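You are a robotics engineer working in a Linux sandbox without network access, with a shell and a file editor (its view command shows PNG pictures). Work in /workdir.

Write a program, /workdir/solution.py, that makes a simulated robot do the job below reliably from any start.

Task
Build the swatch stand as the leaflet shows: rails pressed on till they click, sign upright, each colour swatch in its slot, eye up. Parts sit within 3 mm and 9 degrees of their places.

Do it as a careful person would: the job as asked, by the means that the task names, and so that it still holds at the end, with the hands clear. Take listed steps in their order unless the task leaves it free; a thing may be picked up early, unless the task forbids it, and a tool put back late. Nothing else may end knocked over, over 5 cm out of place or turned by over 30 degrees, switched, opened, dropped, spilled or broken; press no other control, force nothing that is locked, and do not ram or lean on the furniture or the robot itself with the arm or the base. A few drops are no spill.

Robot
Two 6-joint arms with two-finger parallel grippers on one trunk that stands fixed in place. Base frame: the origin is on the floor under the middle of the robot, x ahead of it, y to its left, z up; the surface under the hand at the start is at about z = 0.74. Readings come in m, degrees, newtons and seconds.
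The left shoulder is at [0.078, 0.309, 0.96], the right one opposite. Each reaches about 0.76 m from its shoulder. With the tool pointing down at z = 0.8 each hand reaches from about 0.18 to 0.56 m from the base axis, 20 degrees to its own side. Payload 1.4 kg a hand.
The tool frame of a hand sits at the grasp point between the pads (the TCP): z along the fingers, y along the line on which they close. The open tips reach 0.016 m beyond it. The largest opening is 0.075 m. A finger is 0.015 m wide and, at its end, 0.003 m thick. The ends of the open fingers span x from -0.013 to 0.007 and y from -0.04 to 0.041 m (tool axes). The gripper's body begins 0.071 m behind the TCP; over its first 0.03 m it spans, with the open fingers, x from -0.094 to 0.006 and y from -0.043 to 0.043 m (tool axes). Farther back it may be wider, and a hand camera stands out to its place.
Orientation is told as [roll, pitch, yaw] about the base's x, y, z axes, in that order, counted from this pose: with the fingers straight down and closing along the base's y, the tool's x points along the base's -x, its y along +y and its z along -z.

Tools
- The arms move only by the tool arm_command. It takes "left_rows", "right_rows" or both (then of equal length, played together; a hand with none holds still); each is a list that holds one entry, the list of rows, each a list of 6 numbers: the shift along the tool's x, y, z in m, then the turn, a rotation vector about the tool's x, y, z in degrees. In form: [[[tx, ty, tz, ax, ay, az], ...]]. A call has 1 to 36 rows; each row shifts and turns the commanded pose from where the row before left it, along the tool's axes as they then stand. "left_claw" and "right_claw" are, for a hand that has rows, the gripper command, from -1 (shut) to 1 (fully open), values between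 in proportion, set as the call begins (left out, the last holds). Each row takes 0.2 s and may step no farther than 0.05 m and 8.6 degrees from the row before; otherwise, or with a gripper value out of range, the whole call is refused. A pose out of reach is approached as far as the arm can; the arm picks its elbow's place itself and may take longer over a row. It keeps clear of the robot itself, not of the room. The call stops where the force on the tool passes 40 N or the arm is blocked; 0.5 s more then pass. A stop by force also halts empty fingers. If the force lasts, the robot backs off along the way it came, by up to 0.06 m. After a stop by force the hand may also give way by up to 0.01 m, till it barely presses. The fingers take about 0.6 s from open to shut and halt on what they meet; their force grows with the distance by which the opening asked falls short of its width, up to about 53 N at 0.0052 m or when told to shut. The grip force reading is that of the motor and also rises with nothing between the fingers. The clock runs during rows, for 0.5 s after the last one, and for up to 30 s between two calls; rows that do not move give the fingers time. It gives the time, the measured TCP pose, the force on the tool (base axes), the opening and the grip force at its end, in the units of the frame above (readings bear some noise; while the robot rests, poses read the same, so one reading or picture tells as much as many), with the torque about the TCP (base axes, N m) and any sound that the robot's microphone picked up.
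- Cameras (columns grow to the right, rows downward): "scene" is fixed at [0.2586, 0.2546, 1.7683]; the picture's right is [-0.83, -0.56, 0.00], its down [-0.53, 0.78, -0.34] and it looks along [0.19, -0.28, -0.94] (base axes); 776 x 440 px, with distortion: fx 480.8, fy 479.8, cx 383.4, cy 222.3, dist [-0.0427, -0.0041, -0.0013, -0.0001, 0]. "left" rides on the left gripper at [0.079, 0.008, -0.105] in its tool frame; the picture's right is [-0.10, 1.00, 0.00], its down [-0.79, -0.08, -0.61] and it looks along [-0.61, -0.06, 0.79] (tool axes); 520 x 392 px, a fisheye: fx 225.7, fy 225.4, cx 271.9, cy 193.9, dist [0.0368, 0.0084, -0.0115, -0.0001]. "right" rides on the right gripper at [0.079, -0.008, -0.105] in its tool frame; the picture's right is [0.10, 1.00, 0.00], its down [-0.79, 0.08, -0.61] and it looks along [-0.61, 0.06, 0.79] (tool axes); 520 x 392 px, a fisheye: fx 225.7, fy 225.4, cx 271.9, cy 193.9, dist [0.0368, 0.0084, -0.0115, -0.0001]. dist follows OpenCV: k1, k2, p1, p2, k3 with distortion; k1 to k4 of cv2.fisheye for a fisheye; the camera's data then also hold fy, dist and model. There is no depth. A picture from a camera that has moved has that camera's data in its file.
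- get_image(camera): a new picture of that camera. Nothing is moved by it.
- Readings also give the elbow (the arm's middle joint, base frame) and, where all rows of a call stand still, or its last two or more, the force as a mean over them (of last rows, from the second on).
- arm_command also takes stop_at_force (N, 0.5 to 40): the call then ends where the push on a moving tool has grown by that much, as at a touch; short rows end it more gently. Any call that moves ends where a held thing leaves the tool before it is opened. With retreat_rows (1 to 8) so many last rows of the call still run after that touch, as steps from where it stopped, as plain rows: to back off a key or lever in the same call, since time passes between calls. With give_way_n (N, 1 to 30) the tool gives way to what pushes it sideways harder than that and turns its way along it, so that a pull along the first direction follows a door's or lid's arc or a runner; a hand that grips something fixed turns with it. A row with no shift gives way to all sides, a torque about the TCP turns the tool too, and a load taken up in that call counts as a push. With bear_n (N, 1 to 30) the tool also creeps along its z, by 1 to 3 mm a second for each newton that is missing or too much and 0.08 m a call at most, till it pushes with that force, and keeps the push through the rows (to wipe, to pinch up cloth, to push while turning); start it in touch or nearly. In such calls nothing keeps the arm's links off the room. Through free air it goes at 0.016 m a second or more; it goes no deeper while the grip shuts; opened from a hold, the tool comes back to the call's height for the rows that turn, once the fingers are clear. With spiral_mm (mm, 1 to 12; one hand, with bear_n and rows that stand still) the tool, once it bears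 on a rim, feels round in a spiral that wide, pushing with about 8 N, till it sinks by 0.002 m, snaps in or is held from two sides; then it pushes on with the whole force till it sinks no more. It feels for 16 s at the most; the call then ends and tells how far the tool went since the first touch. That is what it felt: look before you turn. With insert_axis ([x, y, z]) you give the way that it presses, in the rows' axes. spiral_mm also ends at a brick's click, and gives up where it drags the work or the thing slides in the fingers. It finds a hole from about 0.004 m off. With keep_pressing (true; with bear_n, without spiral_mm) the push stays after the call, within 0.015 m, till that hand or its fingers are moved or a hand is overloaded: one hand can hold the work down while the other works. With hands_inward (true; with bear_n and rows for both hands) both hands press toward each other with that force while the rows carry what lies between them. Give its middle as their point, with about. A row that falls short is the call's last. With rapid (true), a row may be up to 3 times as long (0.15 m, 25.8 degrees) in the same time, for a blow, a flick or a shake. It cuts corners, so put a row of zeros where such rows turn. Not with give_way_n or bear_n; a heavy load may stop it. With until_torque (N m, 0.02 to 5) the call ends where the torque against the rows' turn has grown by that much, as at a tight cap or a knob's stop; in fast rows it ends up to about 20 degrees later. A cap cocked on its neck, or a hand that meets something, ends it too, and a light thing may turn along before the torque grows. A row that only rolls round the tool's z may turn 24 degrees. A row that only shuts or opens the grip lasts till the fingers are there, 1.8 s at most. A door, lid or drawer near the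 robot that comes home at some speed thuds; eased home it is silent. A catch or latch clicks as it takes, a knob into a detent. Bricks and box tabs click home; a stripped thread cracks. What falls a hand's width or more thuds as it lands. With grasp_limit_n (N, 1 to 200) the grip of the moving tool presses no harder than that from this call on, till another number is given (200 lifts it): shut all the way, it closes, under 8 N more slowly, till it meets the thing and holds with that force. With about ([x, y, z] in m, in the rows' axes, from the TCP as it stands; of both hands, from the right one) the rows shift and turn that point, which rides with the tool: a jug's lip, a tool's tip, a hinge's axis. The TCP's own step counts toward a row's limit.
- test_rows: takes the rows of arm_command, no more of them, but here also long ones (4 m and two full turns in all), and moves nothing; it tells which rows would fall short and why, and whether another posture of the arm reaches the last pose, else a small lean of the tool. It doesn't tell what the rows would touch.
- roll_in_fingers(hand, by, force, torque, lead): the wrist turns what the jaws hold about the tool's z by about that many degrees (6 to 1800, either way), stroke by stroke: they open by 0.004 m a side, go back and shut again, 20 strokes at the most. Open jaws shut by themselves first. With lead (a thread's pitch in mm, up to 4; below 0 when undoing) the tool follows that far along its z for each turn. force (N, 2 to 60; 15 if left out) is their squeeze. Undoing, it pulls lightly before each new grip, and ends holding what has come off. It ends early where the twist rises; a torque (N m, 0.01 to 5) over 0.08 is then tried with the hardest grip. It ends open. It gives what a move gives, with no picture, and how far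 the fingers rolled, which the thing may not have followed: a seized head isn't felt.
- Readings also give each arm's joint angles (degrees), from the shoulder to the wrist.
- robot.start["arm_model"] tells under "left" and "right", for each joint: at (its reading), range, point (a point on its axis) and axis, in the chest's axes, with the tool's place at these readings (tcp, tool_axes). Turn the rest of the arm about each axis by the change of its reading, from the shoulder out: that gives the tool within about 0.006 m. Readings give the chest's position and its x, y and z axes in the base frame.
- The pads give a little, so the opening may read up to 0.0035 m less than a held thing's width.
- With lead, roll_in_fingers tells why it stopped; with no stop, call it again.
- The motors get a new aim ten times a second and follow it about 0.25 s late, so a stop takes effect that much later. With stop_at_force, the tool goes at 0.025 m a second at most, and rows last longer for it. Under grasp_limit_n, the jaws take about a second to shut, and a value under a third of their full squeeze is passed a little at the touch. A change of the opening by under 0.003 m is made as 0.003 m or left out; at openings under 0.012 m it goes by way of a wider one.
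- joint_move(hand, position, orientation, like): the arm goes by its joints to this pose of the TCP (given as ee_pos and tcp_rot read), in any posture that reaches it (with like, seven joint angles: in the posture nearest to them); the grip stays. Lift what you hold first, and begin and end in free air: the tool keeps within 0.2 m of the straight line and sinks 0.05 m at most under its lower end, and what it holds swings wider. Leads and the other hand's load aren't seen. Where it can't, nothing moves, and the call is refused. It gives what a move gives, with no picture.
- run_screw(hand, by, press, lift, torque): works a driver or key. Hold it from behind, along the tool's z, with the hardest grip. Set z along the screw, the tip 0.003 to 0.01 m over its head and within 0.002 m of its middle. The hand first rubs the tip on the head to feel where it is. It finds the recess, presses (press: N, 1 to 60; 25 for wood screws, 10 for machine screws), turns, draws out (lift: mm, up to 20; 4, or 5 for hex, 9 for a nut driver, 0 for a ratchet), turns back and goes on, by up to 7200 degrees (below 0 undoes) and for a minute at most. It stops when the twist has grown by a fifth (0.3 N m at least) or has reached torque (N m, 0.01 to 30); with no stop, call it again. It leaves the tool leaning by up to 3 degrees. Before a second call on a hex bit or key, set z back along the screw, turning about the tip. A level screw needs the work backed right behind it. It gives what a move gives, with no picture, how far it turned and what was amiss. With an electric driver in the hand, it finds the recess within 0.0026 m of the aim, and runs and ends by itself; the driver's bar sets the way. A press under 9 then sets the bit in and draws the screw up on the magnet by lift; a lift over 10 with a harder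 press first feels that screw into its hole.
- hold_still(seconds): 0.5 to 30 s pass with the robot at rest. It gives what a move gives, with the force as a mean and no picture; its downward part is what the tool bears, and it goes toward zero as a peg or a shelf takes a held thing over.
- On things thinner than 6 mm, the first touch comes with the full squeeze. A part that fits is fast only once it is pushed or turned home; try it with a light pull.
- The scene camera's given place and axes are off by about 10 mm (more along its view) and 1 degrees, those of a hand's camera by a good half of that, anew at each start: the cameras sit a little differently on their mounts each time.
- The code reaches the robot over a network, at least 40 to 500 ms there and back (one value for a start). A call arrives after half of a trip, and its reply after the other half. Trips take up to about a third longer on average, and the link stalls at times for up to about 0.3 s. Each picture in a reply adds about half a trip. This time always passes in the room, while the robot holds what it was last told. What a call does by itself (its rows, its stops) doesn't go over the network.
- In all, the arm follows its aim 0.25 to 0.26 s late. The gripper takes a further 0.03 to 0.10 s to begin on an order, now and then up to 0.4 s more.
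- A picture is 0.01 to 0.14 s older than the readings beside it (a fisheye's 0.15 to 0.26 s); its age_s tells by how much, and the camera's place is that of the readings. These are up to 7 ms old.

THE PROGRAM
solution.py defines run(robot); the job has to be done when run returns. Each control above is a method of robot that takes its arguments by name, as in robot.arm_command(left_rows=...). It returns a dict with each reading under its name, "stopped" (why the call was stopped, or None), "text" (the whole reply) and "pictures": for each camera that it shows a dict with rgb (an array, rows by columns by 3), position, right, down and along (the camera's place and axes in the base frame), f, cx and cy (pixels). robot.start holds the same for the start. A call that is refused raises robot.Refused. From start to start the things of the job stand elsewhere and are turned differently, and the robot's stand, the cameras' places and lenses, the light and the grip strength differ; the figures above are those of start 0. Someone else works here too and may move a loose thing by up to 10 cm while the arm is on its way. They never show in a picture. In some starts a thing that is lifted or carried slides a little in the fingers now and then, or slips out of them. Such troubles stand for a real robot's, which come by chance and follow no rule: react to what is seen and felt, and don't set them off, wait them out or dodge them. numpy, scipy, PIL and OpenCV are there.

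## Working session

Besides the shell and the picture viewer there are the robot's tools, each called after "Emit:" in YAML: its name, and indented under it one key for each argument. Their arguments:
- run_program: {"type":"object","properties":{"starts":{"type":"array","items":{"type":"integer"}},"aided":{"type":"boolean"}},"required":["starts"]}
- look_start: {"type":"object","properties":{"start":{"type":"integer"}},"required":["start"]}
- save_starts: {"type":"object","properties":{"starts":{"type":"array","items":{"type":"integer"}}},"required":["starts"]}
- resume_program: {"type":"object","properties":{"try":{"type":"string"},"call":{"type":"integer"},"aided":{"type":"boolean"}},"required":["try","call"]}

Start 0 reads:
time_s: 0.0
left_ee_pos: [0.279, 0.4388, 0.9594]
left_tcp_rot: [1.1, 0.7, 0.2]
left_force: [0.3, -0.1, 0.1]
left_moment: [-0.01, -0.02, 0.0]
left_opening: 0.075
left_gripper_force: 0.0
left_joint angles: [-27.1, 5.8, 0.0, 103.2, 71.0, 91.3, -26.9]
left_elbow: [0.102, 0.321, 1.2233]
right_ee_pos: [0.3258, -0.224, 1.0135]
right_tcp_rot: [0.3, -0.1, -0.1]
right_force: [0.0, -0.8, 0.1]
right_moment: [0.0, 0.0, -0.02]
right_opening: 0.075
right_gripper_force: 0.1
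right_joint angles: [13.6, 10.5, 0.0, 85.4, 83.9, 89.7, 13.7]
right_elbow: [0.1259, -0.2841, 1.2201]
chest position: [0.0001, -0.0, 0.9601]
chest axes: [[1.0, 0.0, 0.0], [0.0, 1.0, 0.0], [0.0, 0.0, 1.0]]
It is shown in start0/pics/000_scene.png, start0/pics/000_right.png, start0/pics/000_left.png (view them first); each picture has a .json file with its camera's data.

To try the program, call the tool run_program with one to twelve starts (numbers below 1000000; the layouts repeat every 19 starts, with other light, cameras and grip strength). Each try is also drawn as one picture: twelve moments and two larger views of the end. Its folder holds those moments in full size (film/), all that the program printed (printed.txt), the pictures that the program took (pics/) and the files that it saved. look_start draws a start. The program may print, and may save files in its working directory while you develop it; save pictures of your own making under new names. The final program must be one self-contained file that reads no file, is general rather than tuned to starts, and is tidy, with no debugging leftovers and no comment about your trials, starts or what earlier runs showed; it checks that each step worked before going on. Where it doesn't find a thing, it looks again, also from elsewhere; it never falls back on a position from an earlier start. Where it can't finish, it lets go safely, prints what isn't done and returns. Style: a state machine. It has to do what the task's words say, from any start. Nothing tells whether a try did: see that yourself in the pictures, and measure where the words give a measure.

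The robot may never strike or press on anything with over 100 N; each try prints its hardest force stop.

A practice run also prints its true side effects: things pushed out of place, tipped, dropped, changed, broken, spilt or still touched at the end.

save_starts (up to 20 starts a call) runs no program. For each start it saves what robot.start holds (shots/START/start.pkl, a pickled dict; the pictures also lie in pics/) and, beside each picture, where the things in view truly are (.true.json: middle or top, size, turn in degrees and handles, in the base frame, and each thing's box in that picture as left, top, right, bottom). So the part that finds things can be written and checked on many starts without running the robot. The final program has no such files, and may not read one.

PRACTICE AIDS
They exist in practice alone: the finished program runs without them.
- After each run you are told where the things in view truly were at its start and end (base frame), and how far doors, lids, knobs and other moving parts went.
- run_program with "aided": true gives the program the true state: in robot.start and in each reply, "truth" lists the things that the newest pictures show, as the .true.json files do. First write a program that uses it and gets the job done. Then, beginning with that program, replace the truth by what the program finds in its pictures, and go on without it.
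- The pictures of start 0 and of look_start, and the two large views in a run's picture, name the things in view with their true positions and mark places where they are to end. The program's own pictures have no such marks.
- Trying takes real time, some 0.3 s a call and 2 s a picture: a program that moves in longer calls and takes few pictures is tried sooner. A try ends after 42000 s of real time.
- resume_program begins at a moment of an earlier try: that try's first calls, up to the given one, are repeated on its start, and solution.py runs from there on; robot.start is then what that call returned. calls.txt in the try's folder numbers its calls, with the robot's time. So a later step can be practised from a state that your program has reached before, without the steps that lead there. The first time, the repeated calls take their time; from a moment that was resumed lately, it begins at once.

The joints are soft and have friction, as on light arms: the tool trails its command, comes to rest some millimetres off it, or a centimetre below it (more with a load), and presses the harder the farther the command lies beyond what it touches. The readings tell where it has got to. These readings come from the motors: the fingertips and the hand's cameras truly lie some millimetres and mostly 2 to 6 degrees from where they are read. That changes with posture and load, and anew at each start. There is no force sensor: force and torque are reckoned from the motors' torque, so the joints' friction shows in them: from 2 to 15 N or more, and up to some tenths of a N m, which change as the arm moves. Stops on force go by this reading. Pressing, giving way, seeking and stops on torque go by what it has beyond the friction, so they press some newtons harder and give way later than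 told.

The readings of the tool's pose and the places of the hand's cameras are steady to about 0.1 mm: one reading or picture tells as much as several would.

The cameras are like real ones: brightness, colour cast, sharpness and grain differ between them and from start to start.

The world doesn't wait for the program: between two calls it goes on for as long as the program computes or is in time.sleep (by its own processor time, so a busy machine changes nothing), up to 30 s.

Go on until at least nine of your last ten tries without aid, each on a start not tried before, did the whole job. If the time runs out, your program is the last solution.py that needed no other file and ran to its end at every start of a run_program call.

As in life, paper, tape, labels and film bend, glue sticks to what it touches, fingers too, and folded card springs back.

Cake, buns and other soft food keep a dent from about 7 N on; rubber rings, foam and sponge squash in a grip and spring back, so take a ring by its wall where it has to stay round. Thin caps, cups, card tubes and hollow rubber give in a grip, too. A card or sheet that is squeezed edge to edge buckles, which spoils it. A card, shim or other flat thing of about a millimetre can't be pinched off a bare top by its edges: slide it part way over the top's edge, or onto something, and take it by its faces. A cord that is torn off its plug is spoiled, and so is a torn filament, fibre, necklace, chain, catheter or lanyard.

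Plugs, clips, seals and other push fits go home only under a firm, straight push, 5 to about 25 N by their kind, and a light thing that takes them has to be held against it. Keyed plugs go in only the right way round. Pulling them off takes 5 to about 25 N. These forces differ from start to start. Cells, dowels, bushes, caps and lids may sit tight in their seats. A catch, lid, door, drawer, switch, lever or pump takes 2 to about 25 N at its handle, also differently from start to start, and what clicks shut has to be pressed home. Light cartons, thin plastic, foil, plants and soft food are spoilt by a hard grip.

```bash
cd /workdir && ls -laR . | head -60 && cat start0/pics/*.json
```

```text
.:
total 16
drwxr-xr-x  4 agent agent 4096 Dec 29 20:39 .
drwxr-xr-x 22 root  root  4096 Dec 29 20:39 ..
drwxr-xr-x  2 agent agent 4096 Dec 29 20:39 pics
drwxr-xr-x  3 agent agent 4096 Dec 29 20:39 start0

./pics:
total 8
drwxr-xr-x 2 agent agent 4096 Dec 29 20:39 .
drwxr-xr-x 4 agent agent 4096 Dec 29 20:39 ..

./start0:
total 12
drwxr-xr-x 3 agent agent 4096 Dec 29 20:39 .
drwxr-xr-x 4 agent agent 4096 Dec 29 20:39 ..
drwxr-xr-x 2 agent agent 4096 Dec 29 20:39 pics

./start0/pics:
total 1076
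drwxr-xr-x 2 agent agent   4096 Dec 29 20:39 .
drwxr-xr-x 3 agent agent   4096 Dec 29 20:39 ..
-rw-r--r-- 1 agent agent    276 Jan  1  1970 000_left.json
-rw-r--r-- 1 agent agent 340158 Jan  1  1970 000_left.png
-rw-r--r-- 1 agent agent    276 Jan  1  1970 000_right.json
-rw-r--r-- 1 agent agent 297029 Jan  1  1970 000_right.png
-rw-r--r-- 1 agent agent    280 Jan  1  1970 000_scene.json
-rw-r--r-- 1 agent agent 436553 Jan  1  1970 000_scene.png
{"position": [0.2021, 0.4443, 1.0663], "right": [0.0933, 0.9955, 0.0186], "down": [0.7942, -0.0856, 0.6017], "along": [0.6005, -0.0414, -0.7986], "f": 225.7, "cx": 271.9, "cy": 193.9, "fy": 225.4, "dist": [0.0368, 0.0084, -0.0115, -0.0001], "model": "fisheye", "age_s": 0.212}{"position": [0.2473, -0.2326, 1.1171], "right": [-0.0978, 0.9952, 0.0052], "down": [0.7853, 0.0739, 0.6147], "along": [0.6114, 0.0642, -0.7887], "f": 225.7, "cx": 271.9, "cy": 193.9, "fy": 225.4, "dist": [0.0368, 0.0084, -0.0115, -0.0001], "model": "fisheye", "age_s": 0.259}{"position": [0.2586, 0.2546, 1.7683], "right": [-0.8252, -0.5648, 0.0], "down": [-0.5321, 0.7774, -0.3354], "along": [0.1894, -0.2767, -0.9421], "f": 480.8, "cx": 383.4, "cy": 222.3, "fy": 479.8, "dist": [-0.0427, -0.0041, -0.0013, -0.0001, 0], "model": "radial", "age_s": 0.111}
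```

View /workdir/start0/pics/000_scene.png

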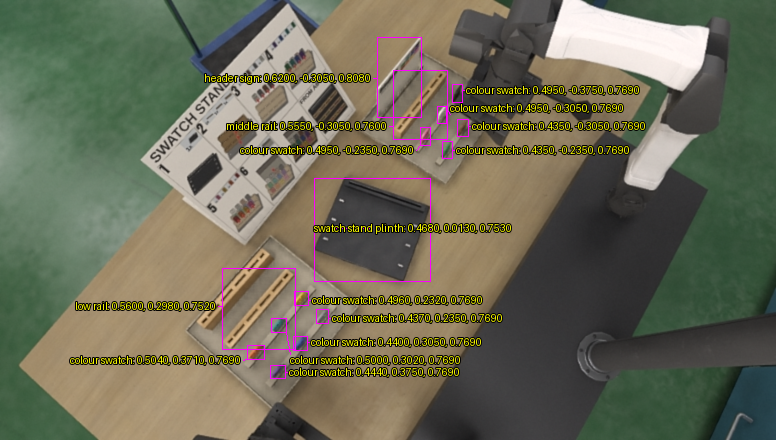

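View /workdir/start0/pics/000_right.png

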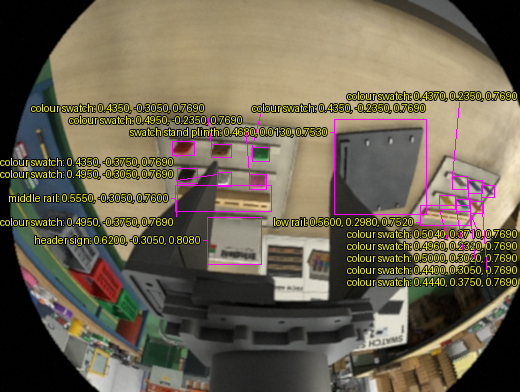

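View /workdir/start0/pics/000_left.png

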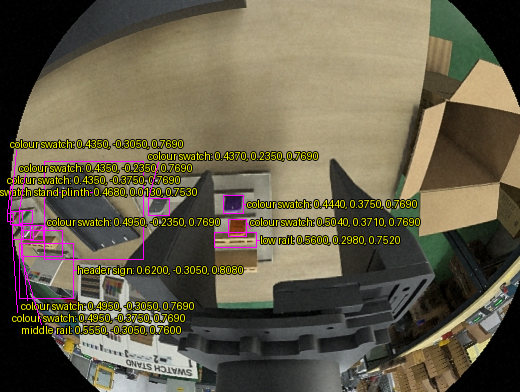

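Emit:
save_starts:
  starts: [0,1,2,3,4,5,6,7,8,9,10,11,12,13,14,15,16,17,18]

```text
shots/0: start.pkl, pics/000_scene.true.json, pics/000_right.true.json, pics/000_left.true.json
shots/1: start.pkl, pics/000_scene.true.json, pics/000_right.true.json, pics/000_left.true.json
shots/2: start.pkl, pics/000_scene.true.json, pics/000_right.true.json, pics/000_left.true.json
shots/3: start.pkl, pics/000_scene.true.json, pics/000_right.true.json, pics/000_left.true.json
shots/4: start.pkl, pics/000_scene.true.json, pics/000_right.true.json, pics/000_left.true.json
shots/5: start.pkl, pics/000_scene.true.json, pics/000_right.true.json, pics/000_left.true.json
shots/6: start.pkl, pics/000_scene.true.json, pics/000_right.true.json, pics/000_left.true.json
shots/7: start.pkl, pics/000_scene.true.json, pics/000_right.true.json, pics/000_left.true.json
shots/8: start.pkl, pics/000_scene.true.json, pics/000_right.true.json, pics/000_left.true.json
shots/9: start.pkl, pics/000_scene.true.json, pics/000_right.true.json, pics/000_left.true.json
shots/10: start.pkl, pics/000_scene.true.json, pics/000_right.true.json, pics/000_left.true.json
shots/11: start.pkl, pics/000_scene.true.json, pics/000_right.true.json, pics/000_left.true.json
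shots/12: start.pkl, pics/000_scene.true.json, pics/000_right.true.json, pics/000_left.true.json
shots/13: start.pkl, pics/000_scene.true.json, pics/000_right.true.json, pics/000_left.true.json
shots/14: start.pkl, pics/000_scene.true.json, pics/000_right.true.json, pics/000_left.true.json
shots/15: start.pkl, pics/000_scene.true.json, pics/000_right.true.json, pics/000_left.true.json
shots/16: start.pkl, pics/000_scene.true.json, pics/000_right.true.json, pics/000_left.true.json
shots/17: start.pkl, pics/000_scene.true.json, pics/000_right.true.json, pics/000_left.true.json
shots/18: start.pkl, pics/000_scene.true.json, pics/000_right.true.json, pics/000_left.true.json
```

```bash
cd /workdir && nproc && free -g && python3 -V && python3 -c "import cv2, scipy, numpy; print(cv2.__version__, scipy.__version__, numpy.__version__)"; pip list 2>/dev/null | head -50
```

```text
2
               total        used        free      shared  buff/cache   available
Mem:               3           0           3           0           0           3
Swap:              0           0           0
Python 3.13.15
4.12.0 1.16.1 2.3.5
```

```bash
cd /workdir && ls -R shots/0 && cat shots/0/pics/000_scene.true.json && python3 -c "
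import pickle
s=pickle.load(open('shots/0/start.pkl','rb'))
for k,v in s.items():
    if k=='pictures':
        for c,p in v.items(): print(c,{a:(b if a!='rgb' else b.shape) for a,b in p.items()})
    else: print(k,repr(v))
"
```

```text
shots/0:
pics
start.pkl

shots/0/pics:
000_left.json
000_left.png
000_left.true.json
000_right.json
000_right.png
000_right.true.json
000_scene.json
000_scene.png
000_scene.true.json
{"time_s": 0.0, "things": [{"name": "swatch stand plinth", "centre": [0.468, 0.013, 0.753], "size": [0.21, 0.184, 0.027], "yaw": -165.0, "tilt": 0, "foot_top_z": [0.74, 0.767], "box": [314, 178, 430, 281]}, {"name": "colour swatch", "centre": [0.435, -0.375, 0.769], "size": [0.03, 0.004, 0.05], "yaw": -90.0, "tilt": 0, "foot_top_z": [0.744, 0.794]}, {"name": "colour swatch", "centre": [0.504, 0.371, 0.769], "size": [0.03, 0.004, 0.05], "yaw": -93.0, "tilt": 0, "foot_top_z": [0.744, 0.794], "box": [247, 345, 264, 359]}, {"name": "colour swatch", "centre": [0.496, 0.232, 0.769], "size": [0.03, 0.004, 0.05], "yaw": -93.0, "tilt": 0, "foot_top_z": [0.744, 0.794], "box": [294, 291, 308, 305]}, {"name": "colour swatch", "centre": [0.495, -0.235, 0.769], "size": [0.03, 0.004, 0.05], "yaw": -90.0, "tilt": 0, "foot_top_z": [0.744, 0.794], "box": [420, 127, 430, 145]}, {"name": "colour swatch", "centre": [0.435, -0.235, 0.769], "size": [0.03, 0.004, 0.05], "yaw": -90.0, "tilt": 0, "foot_top_z": [0.744, 0.794], "box": [442, 141, 452, 158]}, {"name": "colour swatch", "centre": [0.5, 0.302, 0.769], "size": [0.03, 0.004, 0.05], "yaw": -93.0, "tilt": 0, "foot_top_z": [0.744, 0.794], "box": [271, 318, 286, 332]}, {"name": "colour swatch", "centre": [0.44, 0.305, 0.769], "size": [0.03, 0.004, 0.05], "yaw": -93.0, "tilt": 0, "foot_top_z": [0.744, 0.794], "box": [293, 336, 307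, 350]}, {"name": "colour swatch", "centre": [0.444, 0.375, 0.769], "size": [0.03, 0.004, 0.05], "yaw": -93.0, "tilt": 0, "foot_top_z": [0.744, 0.794], "box": [270, 365, 285, 378]}, {"name": "colour swatch", "centre": [0.495, -0.305, 0.769], "size": [0.03, 0.004, 0.05], "yaw": -90.0, "tilt": 0, "foot_top_z": [0.744, 0.794], "box": [437, 106, 446, 123]}, {"name": "colour swatch", "centre": [0.437, 0.235, 0.769], "size": [0.03, 0.004, 0.05], "yaw": -93.0, "tilt": 0, "foot_top_z": [0.744, 0.794], "box": [316, 309, 328, 323]}, {"name": "colour swatch", "centre": [0.435, -0.305, 0.769], "size": [0.03, 0.004, 0.05], "yaw": -90.0, "tilt": 0, "foot_top_z": [0.744, 0.794], "box": [457, 119, 468, 136]}, {"name": "colour swatch", "centre": [0.495, -0.375, 0.769], "size": [0.03, 0.004, 0.05], "yaw": -90.0, "tilt": 0, "foot_top_z": [0.744, 0.794], "box": [452, 84, 462, 102]}, {"name": "header sign", "centre": [0.62, -0.305, 0.808], "size": [0.17, 0.004, 0.128], "yaw": -90.0, "tilt": 0, "foot_top_z": [0.744, 0.872], "box": [377, 37, 421, 117]}, {"name": "low rail", "centre": [0.56, 0.298, 0.752], "size": [0.198, 0.022, 0.016], "yaw": -93.0, "tilt": 0, "foot_top_z": [0.744, 0.76], "box": [222, 268, 295, 349]}, {"name": "middle rail", "centre": [0.555, -0.305, 0.76], "size": [0.198, 0.022, 0.032], "yaw": -90.0, "tilt": 0, "foot_top_z": [0.744, 0.776], "box": [393, 70, 447, 139]}]}stopped None
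text 'time_s: 0.0\nleft_ee_pos: [0.279, 0.4388, 0.9594]\nleft_tcp_rot: [1.1, 0.7, 0.2]\nleft_force: [0.3, -0.1, 0.1]\nleft_moment: [-0.01, -0.02, 0.0]\nleft_opening: 0.075\nleft_gripper_force: 0.0\nleft_joint angles: [-27.1, 5.8, 0.0, 103.2, 71.0, 91.3, -26.9]\nleft_elbow: [0.102, 0.321, 1.2233]\nright_ee_pos: [0.3258, -0.224, 1.0135]\nright_tcp_rot: [0.3, -0.1, -0.1]\nright_force: [0.0, -0.8, 0.1]\nright_moment: [0.0, 0.0, -0.02]\nright_opening: 0.075\nright_gripper_force: 0.1\nright_joint angles: [13.6, 10.5, 0.0, 85.4, 83.9, 89.7, 13.7]\nright_elbow: [0.1259, -0.2841, 1.2201]\nchest position: [0.0001, -0.0, 0.9601]\nchest axes: [[1.0, 0.0, 0.0], [0.0, 1.0, 0.0], [0.0, 0.0, 1.0]]'
time_s 0.0
left_ee_pos [0.279, 0.4388, 0.9594]
left_tcp_rot [1.1, 0.7, 0.2]
left_force [0.3, -0.1, 0.1]
left_moment [-0.01, -0.02, 0.0]
left_opening 0.075
left_gripper_force 0.0
left_joint angles [-27.1, 5.8, 0.0, 103.2, 71.0, 91.3, -26.9]
left_elbow [0.102, 0.321, 1.2233]
right_ee_pos [0.3258, -0.224, 1.0135]
right_tcp_rot [0.3, -0.1, -0.1]
right_force [0.0, -0.8, 0.1]
right_moment [0.0, 0.0, -0.02]
right_opening 0.075
right_gripper_force 0.1
right_joint angles [13.6, 10.5, 0.0, 85.4, 83.9, 89.7, 13.7]
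right_elbow [0.1259, -0.2841, 1.2201]
chest position [0.0001, -0.0, 0.9601]
chest axes [[1.0, 0.0, 0.0], [0.0, 1.0, 0.0], [0.0, 0.0, 1.0]]
scene {'position': array([0.2586, 0.2546, 1.7683]), 'right': array([-0.8252, -0.5648,  0.    ]), 'down': array([-0.5321,  0.7774, -0.3354]), 'along': array([ 0.1894, -0.2767, -0.9421]), 'f': 480.8, 'cx': 383.4, 'cy': 222.3, 'fy': 479.8, 'dist': array([-0.0427, -0.0041, -0.0013, -0.0001,  0.    ]), 'model': 'radial', 'age_s': 0.111, 'rgb': (440, 776, 3)}
right {'position': array([ 0.2473, -0.2326,  1.1171]), 'right': array([-0.0978,  0.9952,  0.0052]), 'down': array([0.7853, 0.0739, 0.6147]), 'along': array([ 0.6114,  0.0642, -0.7887]), 'f': 225.7, 'cx': 271.9, 'cy': 193.9, 'fy': 225.4, 'dist': array([ 0.0368,  0.0084, -0.0115, -0.0001]), 'model': 'fisheye', 'age_s': 0.259, 'rgb': (392, 520, 3)}
left {'position': array([0.2021, 0.4443, 1.0663]), 'right': array([0.0933, 0.9955, 0.0186]), 'down': array([ 0.7942, -0.0856,  0.6017]), 'along': array([ 0.6005, -0.0414, -0.7986]), 'f': 225.7, 'cx': 271.9, 'cy': 193.9, 'fy': 225.4, 'dist': array([ 0.0368,  0.0084, -0.0115, -0.0001]), 'model': 'fisheye', 'age_s': 0.212, 'rgb': (392, 520, 3)}
arm_model {'left': {'at': [-27.12, 5.82, 0.01, 103.24, 71.04, 91.29, -26.92], 'range': [[-148.0, 173.0], [-88.0, 118.0], [0.0, 0.0], [2.0, 175.0], [-88.0, 88.0], [2.0, 178.0], [-118.0, 118.0]], 'point': [[0.06, 0.3, -0.0409], [0.0778, 0.3091, 0.0], [0.0778, 0.3091, 0.0], [0.1016, 0.3213, 0.2626], [0.3252, 0.4358, 0.2394], [0.3602, 0.4537, 0.1653], [0.3246, 0.4364, 0.1301]], 'axis': [[0.0, 0.0, -1.0], [-0.4558, 0.8901, 0.0], [0.0, 0.0, 0.0], [-0.4558, 0.8901, 0.0], [-0.4558, 0.8901, 0.0], [0.8901, 0.4558, -0.0017], [0.0118, -0.0192, 0.9997]], 'slides': [False, False, False, False, False, False, False], 'tcp':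 [0.2791, 0.4388, -0.0004], 'tool_axes': [[-0.9999, -0.0035, 0.0117], [-0.0033, 0.9998, 0.0193], [-0.0118, 0.0192, -0.9997]]}, 'right': {'at': [13.64, 10.5, 0.0, 85.45, 83.86, 89.73, 13.7], 'range': [[-148.0, 173.0], [-88.0, 118.0], [0.0, 0.0], [2.0, 175.0], [-88.0, 88.0], [2.0, 178.0], [-118.0, 118.0]], 'point': [[0.06, -0.3, -0.0409], [0.0794, -0.2953, 0.0], [0.0794, -0.2953, 0.0], [0.1262, -0.2839, 0.2596], [0.3691, -0.225, 0.2938], [0.4077, -0.2157, 0.22], [0.3694, -0.2248, 0.1845]], 'axis': [[0.0, 0.0, 1.0], [-0.2358, 0.9718, 0.0], [0.0, 0.0, 0.0], [-0.2358, 0.9718, 0.0], [-0.2358, 0.9718, 0.0], [-0.9718, -0.2358, -0.0034], [0.0021, 0.0054, -1.0]], 'slides': [False, False, False, False, False, False, False], 'tcp': [0.3257, -0.224, 0.0535], 'tool_axes': [[-1.0, 0.001, -0.0021], [0.001, 1.0, 0.0054], [0.0021, 0.0054, -1.0]]}}
```

```bash
cd /workdir && mkdir -p v && python3 -c "
import pickle,cv2,numpy as np
s=pickle.load(open('shots/0/start.pkl','rb'))
im=s['pictures']['scene']['rgb'][:,:,::-1]
cv2.imwrite('v/a.png',cv2.resize(im,None,fx=2,fy=2,interpolation=cv2.INTER_CUBIC))
cv2.imwrite('v/b.png',cv2.resize(im[0:260,130:380],None,fx=5,fy=5,interpolation=cv2.INTER_CUBIC))
"
```

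```text
(no output)
```

View /workdir/v/a.png

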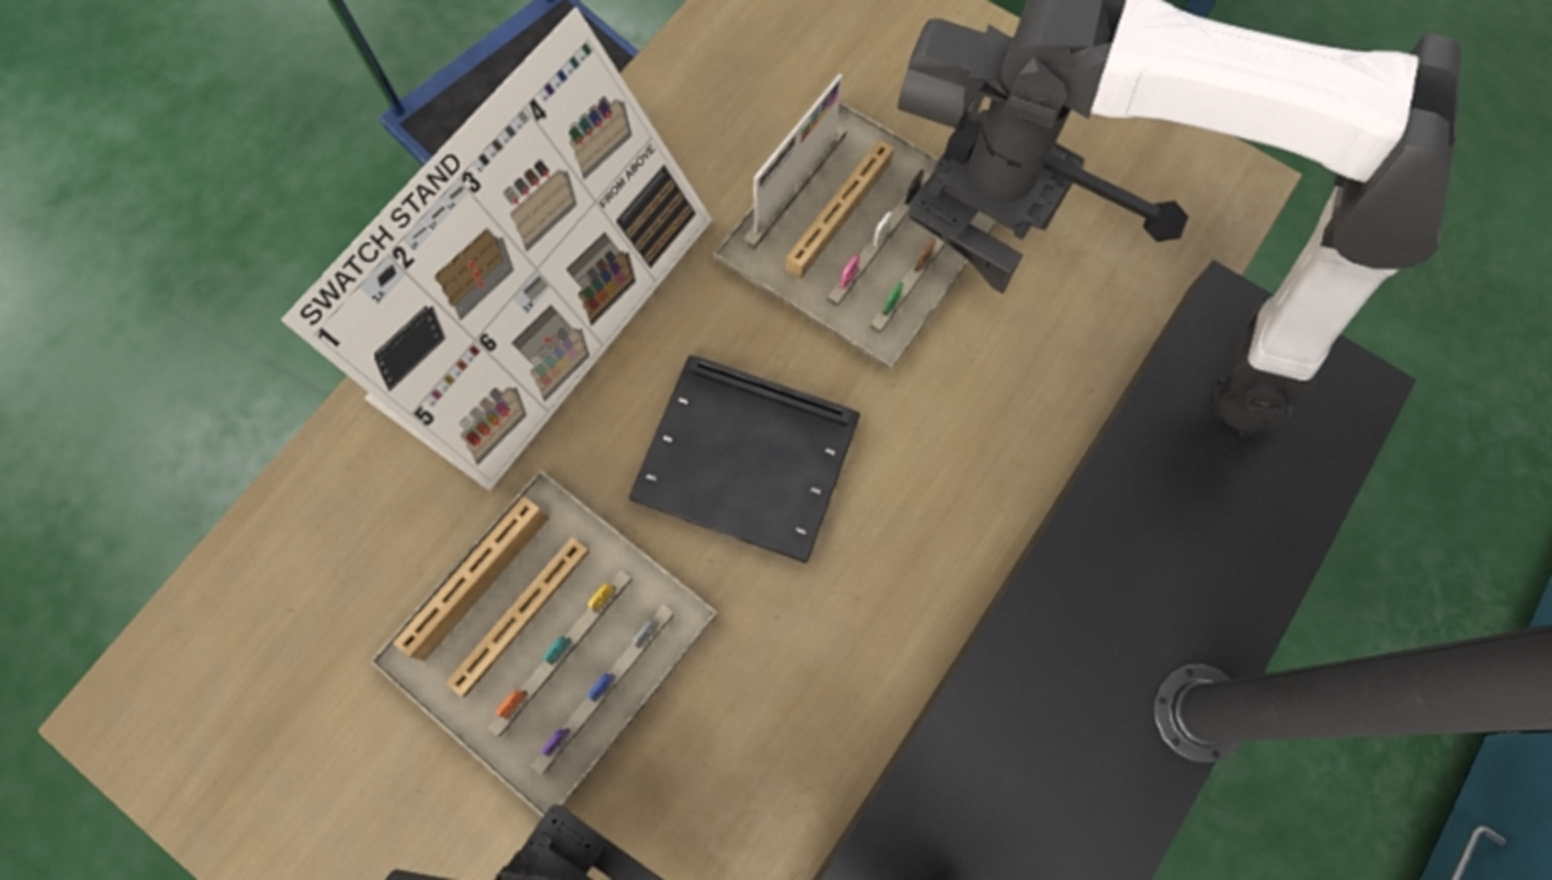

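View /workdir/v/b.png

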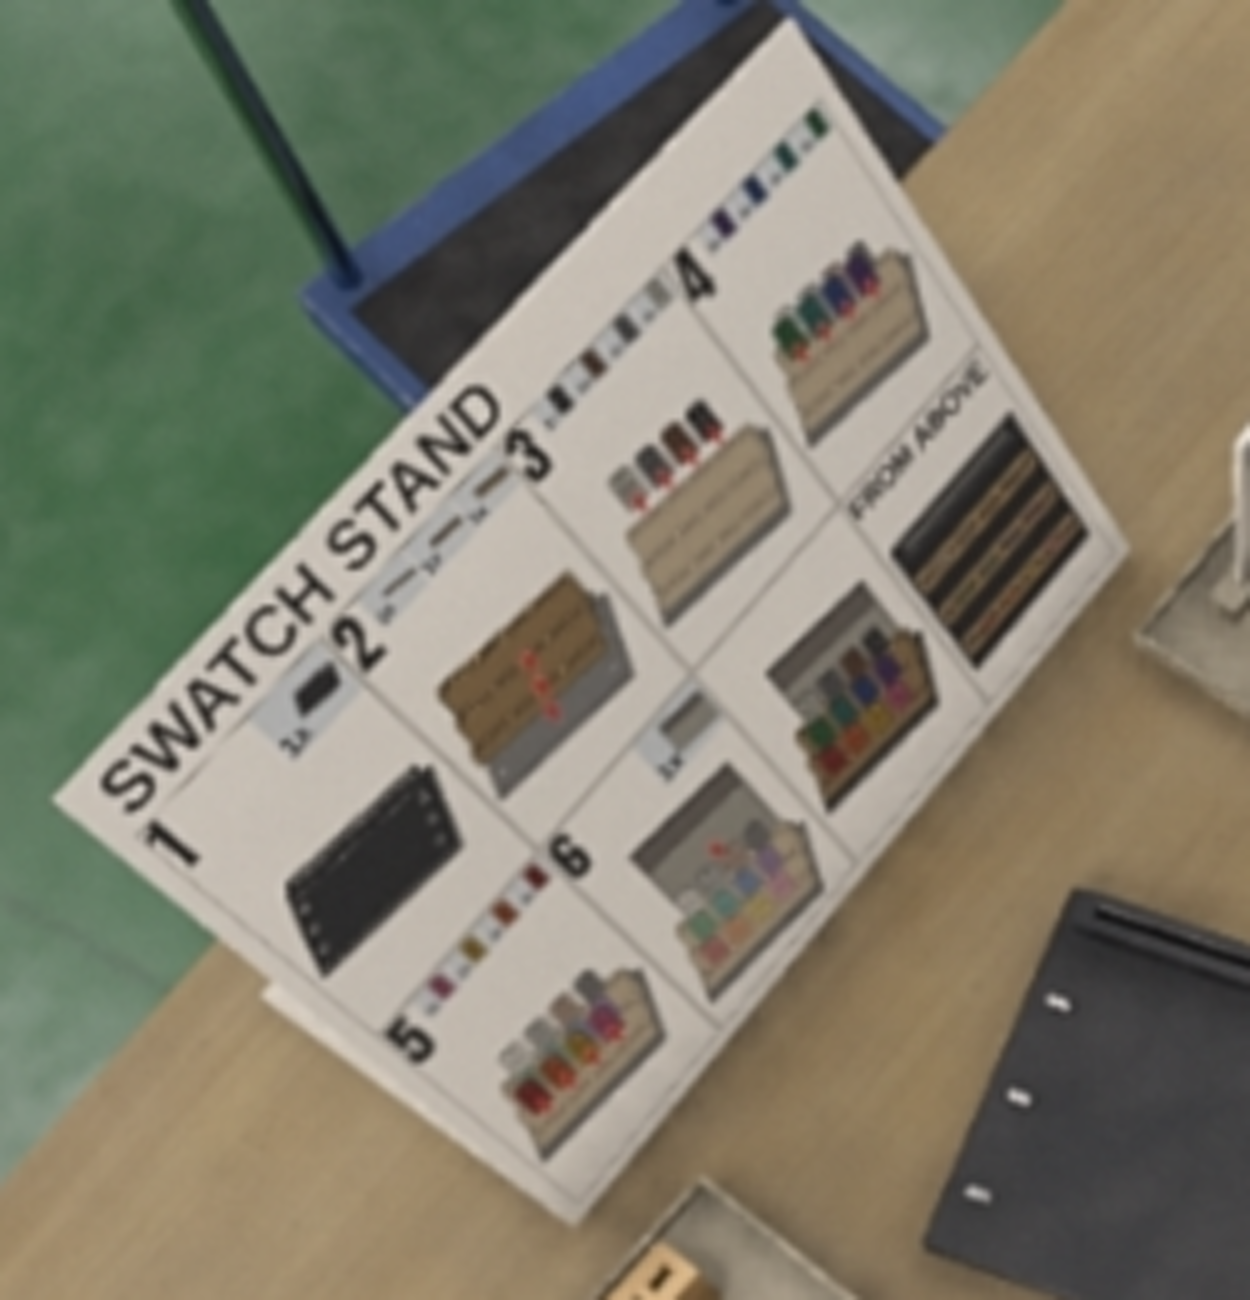

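```bash
cd /workdir && python3 -c "
import pickle,cv2,numpy as np
ims=[]
for i in range(19):
    s=pickle.load(open(f'shots/{i}/start.pkl','rb'))
    im=s['pictures']['scene']['rgb'][:,:,::-1].copy()
    print(i,im.shape,s['pictures']['scene']['position'],s['pictures']['scene']['along'],s['pictures']['scene']['f'],s['pictures']['left']['rgb'].shape,s['pictures']['left']['f'],s['left_ee_pos'],s['right_ee_pos'],s['chest position'])
    cv2.putText(im,str(i),(5,25),0,1,(0,0,255),2)
    ims.append(im)
ims.append(ims[0]*0)
for k in range(0,20,4):
    g=ims[k:k+4]
    cv2.imwrite(f'v/g{k//4}.png',np.vstack([np.hstack(g[:2]),np.hstack(g[2:])]))
"
python3 - <<'E'
import json
for i in range(19):
    t=json.load(open(f'/workdir/shots/{i}/pics/000_scene.true.json'))['things']
    print(i,[(x['name'],x['centre'],x['yaw'],x['size']) for x in t if 'colour' not in x['name']], sum('colour' in x['name'] for x in t))
E
```

```text
0 (440, 776, 3) [0.2586 0.2546 1.7683] [ 0.1894 -0.2767 -0.9421] 480.8 (392, 520, 3) 225.7 [0.279, 0.4388, 0.9594] [0.3258, -0.224, 1.0135] [0.0001, -0.0, 0.9601]
1 (440, 776, 3) [ 0.0963 -0.4581  1.667 ] [ 0.3005  0.4137 -0.8594] 418.3 (392, 520, 3) 225.7 [0.2665, 0.4549, 1.01] [0.2543, -0.4699, 1.0084] [0.0, -0.0002, 0.9601]
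2 (440, 776, 3) [0.0221 0.1436 2.1371] [ 0.3442 -0.1004 -0.9335] 576.5 (392, 520, 3) 225.7 [0.3059, 0.1334, 1.0127] [0.2583, -0.4684, 0.9615] [-0.0, -0.0, 0.96]
3 (440, 776, 3) [ 0.0768 -0.4361  1.6777] [ 0.3115  0.397  -0.8633] 425.7 (392, 520, 3) 225.7 [0.2639, 0.4593, 1.0077] [0.2606, -0.4688, 1.0101] [0.0002, 0.0001, 0.9599]
4 (440, 776, 3) [-0.2309  0.9105  2.1927] [ 0.4101 -0.5011 -0.762 ] 576.5 (392, 520, 3) 225.7 [0.3532, 0.1768, 0.9612] [0.2688, -0.4522, 1.0168] [-0.0001, 0.0, 0.9598]
5 (440, 776, 3) [ 0.1146 -0.7707  1.7976] [ 0.2821  0.6068 -0.7431] 576.5 (392, 520, 3) 225.7 [0.2702, 0.4527, 1.0162] [0.35, -0.1899, 0.9604] [0.0001, -0.0, 0.96]
6 (440, 776, 3) [0.188  0.1422 1.8281] [ 0.2423 -0.1244 -0.9622] 566.0 (392, 520, 3) 225.7 [0.311, 0.1366, 0.9963] [0.2565, -0.4748, 1.0196] [0.0001, -0.0001, 0.96]
7 (440, 776, 3) [ 0.202  -0.5483  1.6671] [ 0.3101  0.523  -0.7939] 541.0 (392, 520, 3) 225.7 [0.2706, 0.456, 1.024] [0.2557, -0.4754, 0.9925] [0.0001, -0.0001, 0.9602]
8 (440, 776, 3) [ 0.1213 -0.4657  1.6758] [ 0.3774  0.4437 -0.8128] 540.3 (392, 520, 3) 225.7 [0.2663, 0.4575, 0.9969] [0.257, -0.4713, 0.9606] [0.0002, -0.0, 0.9601]
9 (440, 776, 3) [0.1385 0.4133 1.7006] [ 0.3685 -0.4613 -0.8071] 523.1 (392, 520, 3) 225.7 [0.2912, 0.4154, 0.9587] [0.2195, -0.5063, 0.9611] [-0.0001, -0.0001, 0.9601]
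10 (440, 776, 3) [-0.3355  0.7697  2.2064] [ 0.4662 -0.427  -0.7748] 576.5 (392, 520, 3) 225.7 [0.3085, 0.1265, 0.9612] [0.2578, -0.4666, 0.9599] [0.0002, 0.0001, 0.9601]
11 (440, 776, 3) [-0.3242  0.8349  2.1797] [ 0.4583 -0.4629 -0.7587] 576.5 (392, 520, 3) 225.7 [0.3056, 0.1286, 0.9971] [0.2618, -0.4682, 1.0019] [-0.0001, -0.0, 0.96]
12 (440, 776, 3) [0.0843 0.2028 2.1577] [ 0.2811 -0.233  -0.931 ] 576.5 (392, 520, 3) 225.7 [0.2902, 0.4211, 0.9589] [0.2222, -0.4997, 1.0175] [-0.0001, -0.0, 0.96]
13 (440, 776, 3) [-0.1332  0.8728  2.2863] [ 0.3337 -0.4641 -0.8205] 576.5 (392, 520, 3) 225.7 [0.2925, 0.1608, 1.0091] [0.2717, -0.4529, 0.9599] [-0.0002, -0.0, 0.96]
14 (440, 776, 3) [ 0.0552 -0.715   1.8893] [ 0.3104  0.4965 -0.8106] 576.5 (392, 520, 3) 225.7 [0.291, 0.4136, 0.982] [0.3022, -0.2541, 1.017] [0.0002, -0.0001, 0.9602]
15 (440, 776, 3) [-0.0412 -1.2957  1.9314] [ 0.2959  0.7236 -0.6236] 576.5 (392, 520, 3) 225.7 [0.2788, 0.4364, 0.9971] [0.2411, -0.4891, 0.9603] [0.0001, -0.0, 0.96]
16 (440, 776, 3) [ 0.1601 -0.4977  1.6899] [ 0.3436  0.4707 -0.8126] 532.1 (392, 520, 3) 225.7 [0.2664, 0.4585, 0.9837] [0.257, -0.4713, 1.0123] [-0.0001, -0.0, 0.9602]
17 (440, 776, 3) [-0.2966  0.8222  2.1621] [ 0.4459 -0.4874 -0.7508] 576.5 (392, 520, 3) 225.7 [0.3212, 0.0983, 0.96] [0.2405, -0.489, 0.9591] [-0.0001, 0.0001, 0.96]
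18 (440, 776, 3) [-0.226  -1.6852  2.076 ] [ 0.3175  0.7609 -0.5659] 576.5 (392, 520, 3) 225.7 [0.2865, 0.4324, 0.962] [0.329, -0.2197, 0.9887] [-0.0, 0.0001, 0.9599]
0 [('swatch stand plinth', [0.468, 0.013, 0.753], -165.0, [0.21, 0.184, 0.027]), ('header sign', [0.62, -0.305, 0.808], -90.0, [0.17, 0.004, 0.128]), ('low rail', [0.56, 0.298, 0.752], -93.0, [0.198, 0.022, 0.016]), ('middle rail', [0.555, -0.305, 0.76], -90.0, [0.198, 0.022, 0.032])] 12
1 [('swatch stand plinth', [0.467, 0.039, 0.753], -179.0, [0.21, 0.184, 0.027]), ('header sign', [0.621, -0.255, 0.808], -91.0, [0.17, 0.004, 0.128]), ('low rail', [0.563, 0.349, 0.752], -93.0, [0.198, 0.022, 0.016]), ('middle rail', [0.556, -0.253, 0.76], -91.0, [0.198, 0.022, 0.032])] 12
2 [('swatch stand plinth', [0.478, 0.052, 0.753], -177.0, [0.21, 0.184, 0.027]), ('header sign', [0.62, -0.255, 0.808], -90.0, [0.17, 0.004, 0.128]), ('low rail', [0.555, 0.355, 0.752], -90.0, [0.198, 0.022, 0.016]), ('middle rail', [0.555, -0.255, 0.76], -90.0, [0.198, 0.022, 0.032])] 12
3 [('swatch stand plinth', [0.523, 0.069, 0.753], 37.0, [0.21, 0.184, 0.027]), ('header sign', [0.62, -0.255, 0.808], -90.0, [0.17, 0.004, 0.128]), ('low rail', [0.513, 0.376, 0.752], 90.0, [0.198, 0.022, 0.016]), ('middle rail', [0.555, -0.255, 0.76], -90.0, [0.198, 0.022, 0.032])] 12
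4 [('swatch stand plinth', [0.569, 0.092, 0.753], 69.0, [0.21, 0.184, 0.027]), ('header sign', [0.67, -0.205, 0.808], -90.0, [0.17, 0.004, 0.128]), ('low rail', [0.623, 0.383, 0.752], -90.0, [0.198, 0.022, 0.016]), ('middle rail', [0.615, -0.215, 0.755], 77.0, [0.198, 0.022, 0.032])] 12
5 [('swatch stand plinth', [0.537, 0.028, 0.753], 101.0, [0.21, 0.184, 0.027]), ('header sign', [0.62, -0.255, 0.808], -90.0, [0.17, 0.004, 0.128]), ('low rail', [0.563, 0.363, 0.752], -89.0, [0.198, 0.022, 0.016]), ('middle rail', [0.555, -0.255, 0.76], -90.0, [0.198, 0.022, 0.032])] 12
6 [('swatch stand plinth', [0.466, 0.036, 0.753], -174.0, [0.21, 0.184, 0.027]), ('header sign', [0.627, -0.267, 0.808], -93.0, [0.17, 0.004, 0.128]), ('low rail', [0.555, 0.355, 0.752], -90.0, [0.198, 0.022, 0.016]), ('middle rail', [0.562, -0.263, 0.76], -93.0, [0.198, 0.022, 0.032])] 12
7 [('swatch stand plinth', [0.542, 0.029, 0.753], -104.0, [0.21, 0.184, 0.027]), ('header sign', [0.67, -0.255, 0.808], -90.0, [0.17, 0.004, 0.128]), ('low rail', [0.609, 0.339, 0.752], -87.0, [0.198, 0.022, 0.016]), ('middle rail', [0.605, -0.255, 0.76], -90.0, [0.198, 0.022, 0.032])] 12
8 [('swatch stand plinth', [0.547, 0.051, 0.753], -179.0, [0.21, 0.184, 0.027]), ('header sign', [0.67, -0.255, 0.808], -90.0, [0.17, 0.004, 0.128]), ('low rail', [0.608, 0.337, 0.752], -93.0, [0.198, 0.022, 0.016]), ('middle rail', [0.578, -0.245, 0.755], 88.0, [0.198, 0.022, 0.032])] 12
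9 [('swatch stand plinth', [0.545, -0.062, 0.753], -175.0, [0.21, 0.184, 0.027]), ('header sign', [0.67, -0.355, 0.808], -90.0, [0.17, 0.004, 0.128]), ('low rail', [0.605, 0.23, 0.752], 99.0, [0.198, 0.022, 0.016]), ('middle rail', [0.605, -0.355, 0.76], -90.0, [0.198, 0.022, 0.032])] 12
10 [('swatch stand plinth', [0.488, 0.06, 0.753], 24.0, [0.21, 0.184, 0.027]), ('header sign', [0.62, -0.255, 0.808], -90.0, [0.17, 0.004, 0.128]), ('low rail', [0.555, 0.355, 0.752], -90.0, [0.198, 0.022, 0.016]), ('middle rail', [0.555, -0.255, 0.76], -90.0, [0.198, 0.022, 0.032])] 12
11 [('swatch stand plinth', [0.47, 0.087, 0.753], 171.0, [0.21, 0.184, 0.027]), ('header sign', [0.62, -0.255, 0.808], -90.0, [0.17, 0.004, 0.128]), ('low rail', [0.563, 0.358, 0.752], 83.0, [0.198, 0.022, 0.016]), ('middle rail', [0.532, -0.276, 0.755], -94.0, [0.198, 0.022, 0.032])] 12
12 [('swatch stand plinth', [0.521, -0.056, 0.753], -30.0, [0.21, 0.184, 0.027]), ('header sign', [0.67, -0.355, 0.808], -90.0, [0.17, 0.004, 0.128]), ('low rail', [0.605, 0.255, 0.752], -90.0, [0.198, 0.022, 0.016]), ('middle rail', [0.613, -0.364, 0.755], 73.0, [0.198, 0.022, 0.032])] 12
13 [('swatch stand plinth', [0.501, 0.082, 0.753], 151.0, [0.21, 0.184, 0.027]), ('header sign', [0.625, -0.217, 0.808], -93.0, [0.17, 0.004, 0.128]), ('low rail', [0.555, 0.405, 0.752], -90.0, [0.198, 0.022, 0.016]), ('middle rail', [0.56, -0.214, 0.76], -93.0, [0.198, 0.022, 0.032])] 12
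14 [('swatch stand plinth', [0.487, -0.071, 0.753], -14.0, [0.21, 0.184, 0.027]), ('header sign', [0.62, -0.355, 0.808], -90.0, [0.17, 0.004, 0.128]), ('low rail', [0.565, 0.252, 0.752], -92.0, [0.198, 0.022, 0.016]), ('middle rail', [0.555, -0.355, 0.76], -90.0, [0.198, 0.022, 0.032])] 12
15 [('swatch stand plinth', [0.496, 0.007, 0.753], 39.0, [0.21, 0.184, 0.027]), ('header sign', [0.62, -0.305, 0.808], -90.0, [0.17, 0.004, 0.128]), ('low rail', [0.555, 0.305, 0.752], -90.0, [0.198, 0.022, 0.016]), ('middle rail', [0.555, -0.305, 0.76], -90.0, [0.198, 0.022, 0.032])] 12
16 [('swatch stand plinth', [0.562, 0.046, 0.753], -132.0, [0.21, 0.184, 0.027]), ('header sign', [0.67, -0.255, 0.808], -90.0, [0.17, 0.004, 0.128]), ('low rail', [0.615, 0.352, 0.752], -87.0, [0.198, 0.022, 0.016]), ('middle rail', [0.605, -0.255, 0.76], -90.0, [0.198, 0.022, 0.032])] 12
17 [('swatch stand plinth', [0.454, 0.006, 0.753], -80.0, [0.21, 0.184, 0.027]), ('header sign', [0.62, -0.305, 0.808], -90.0, [0.17, 0.004, 0.128]), ('low rail', [0.562, 0.295, 0.752], -91.0, [0.198, 0.022, 0.016]), ('middle rail', [0.524, -0.301, 0.755], 92.0, [0.198, 0.022, 0.032])] 12
18 [('swatch stand plinth', [0.496, -0.018, 0.753], -104.0, [0.21, 0.184, 0.027]), ('header sign', [0.62, -0.305, 0.808], -90.0, [0.17, 0.004, 0.128]), ('low rail', [0.561, 0.283, 0.752], -91.0, [0.198, 0.022, 0.016]), ('middle rail', [0.546, -0.331, 0.755], -88.0, [0.198, 0.022, 0.032])] 12
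```

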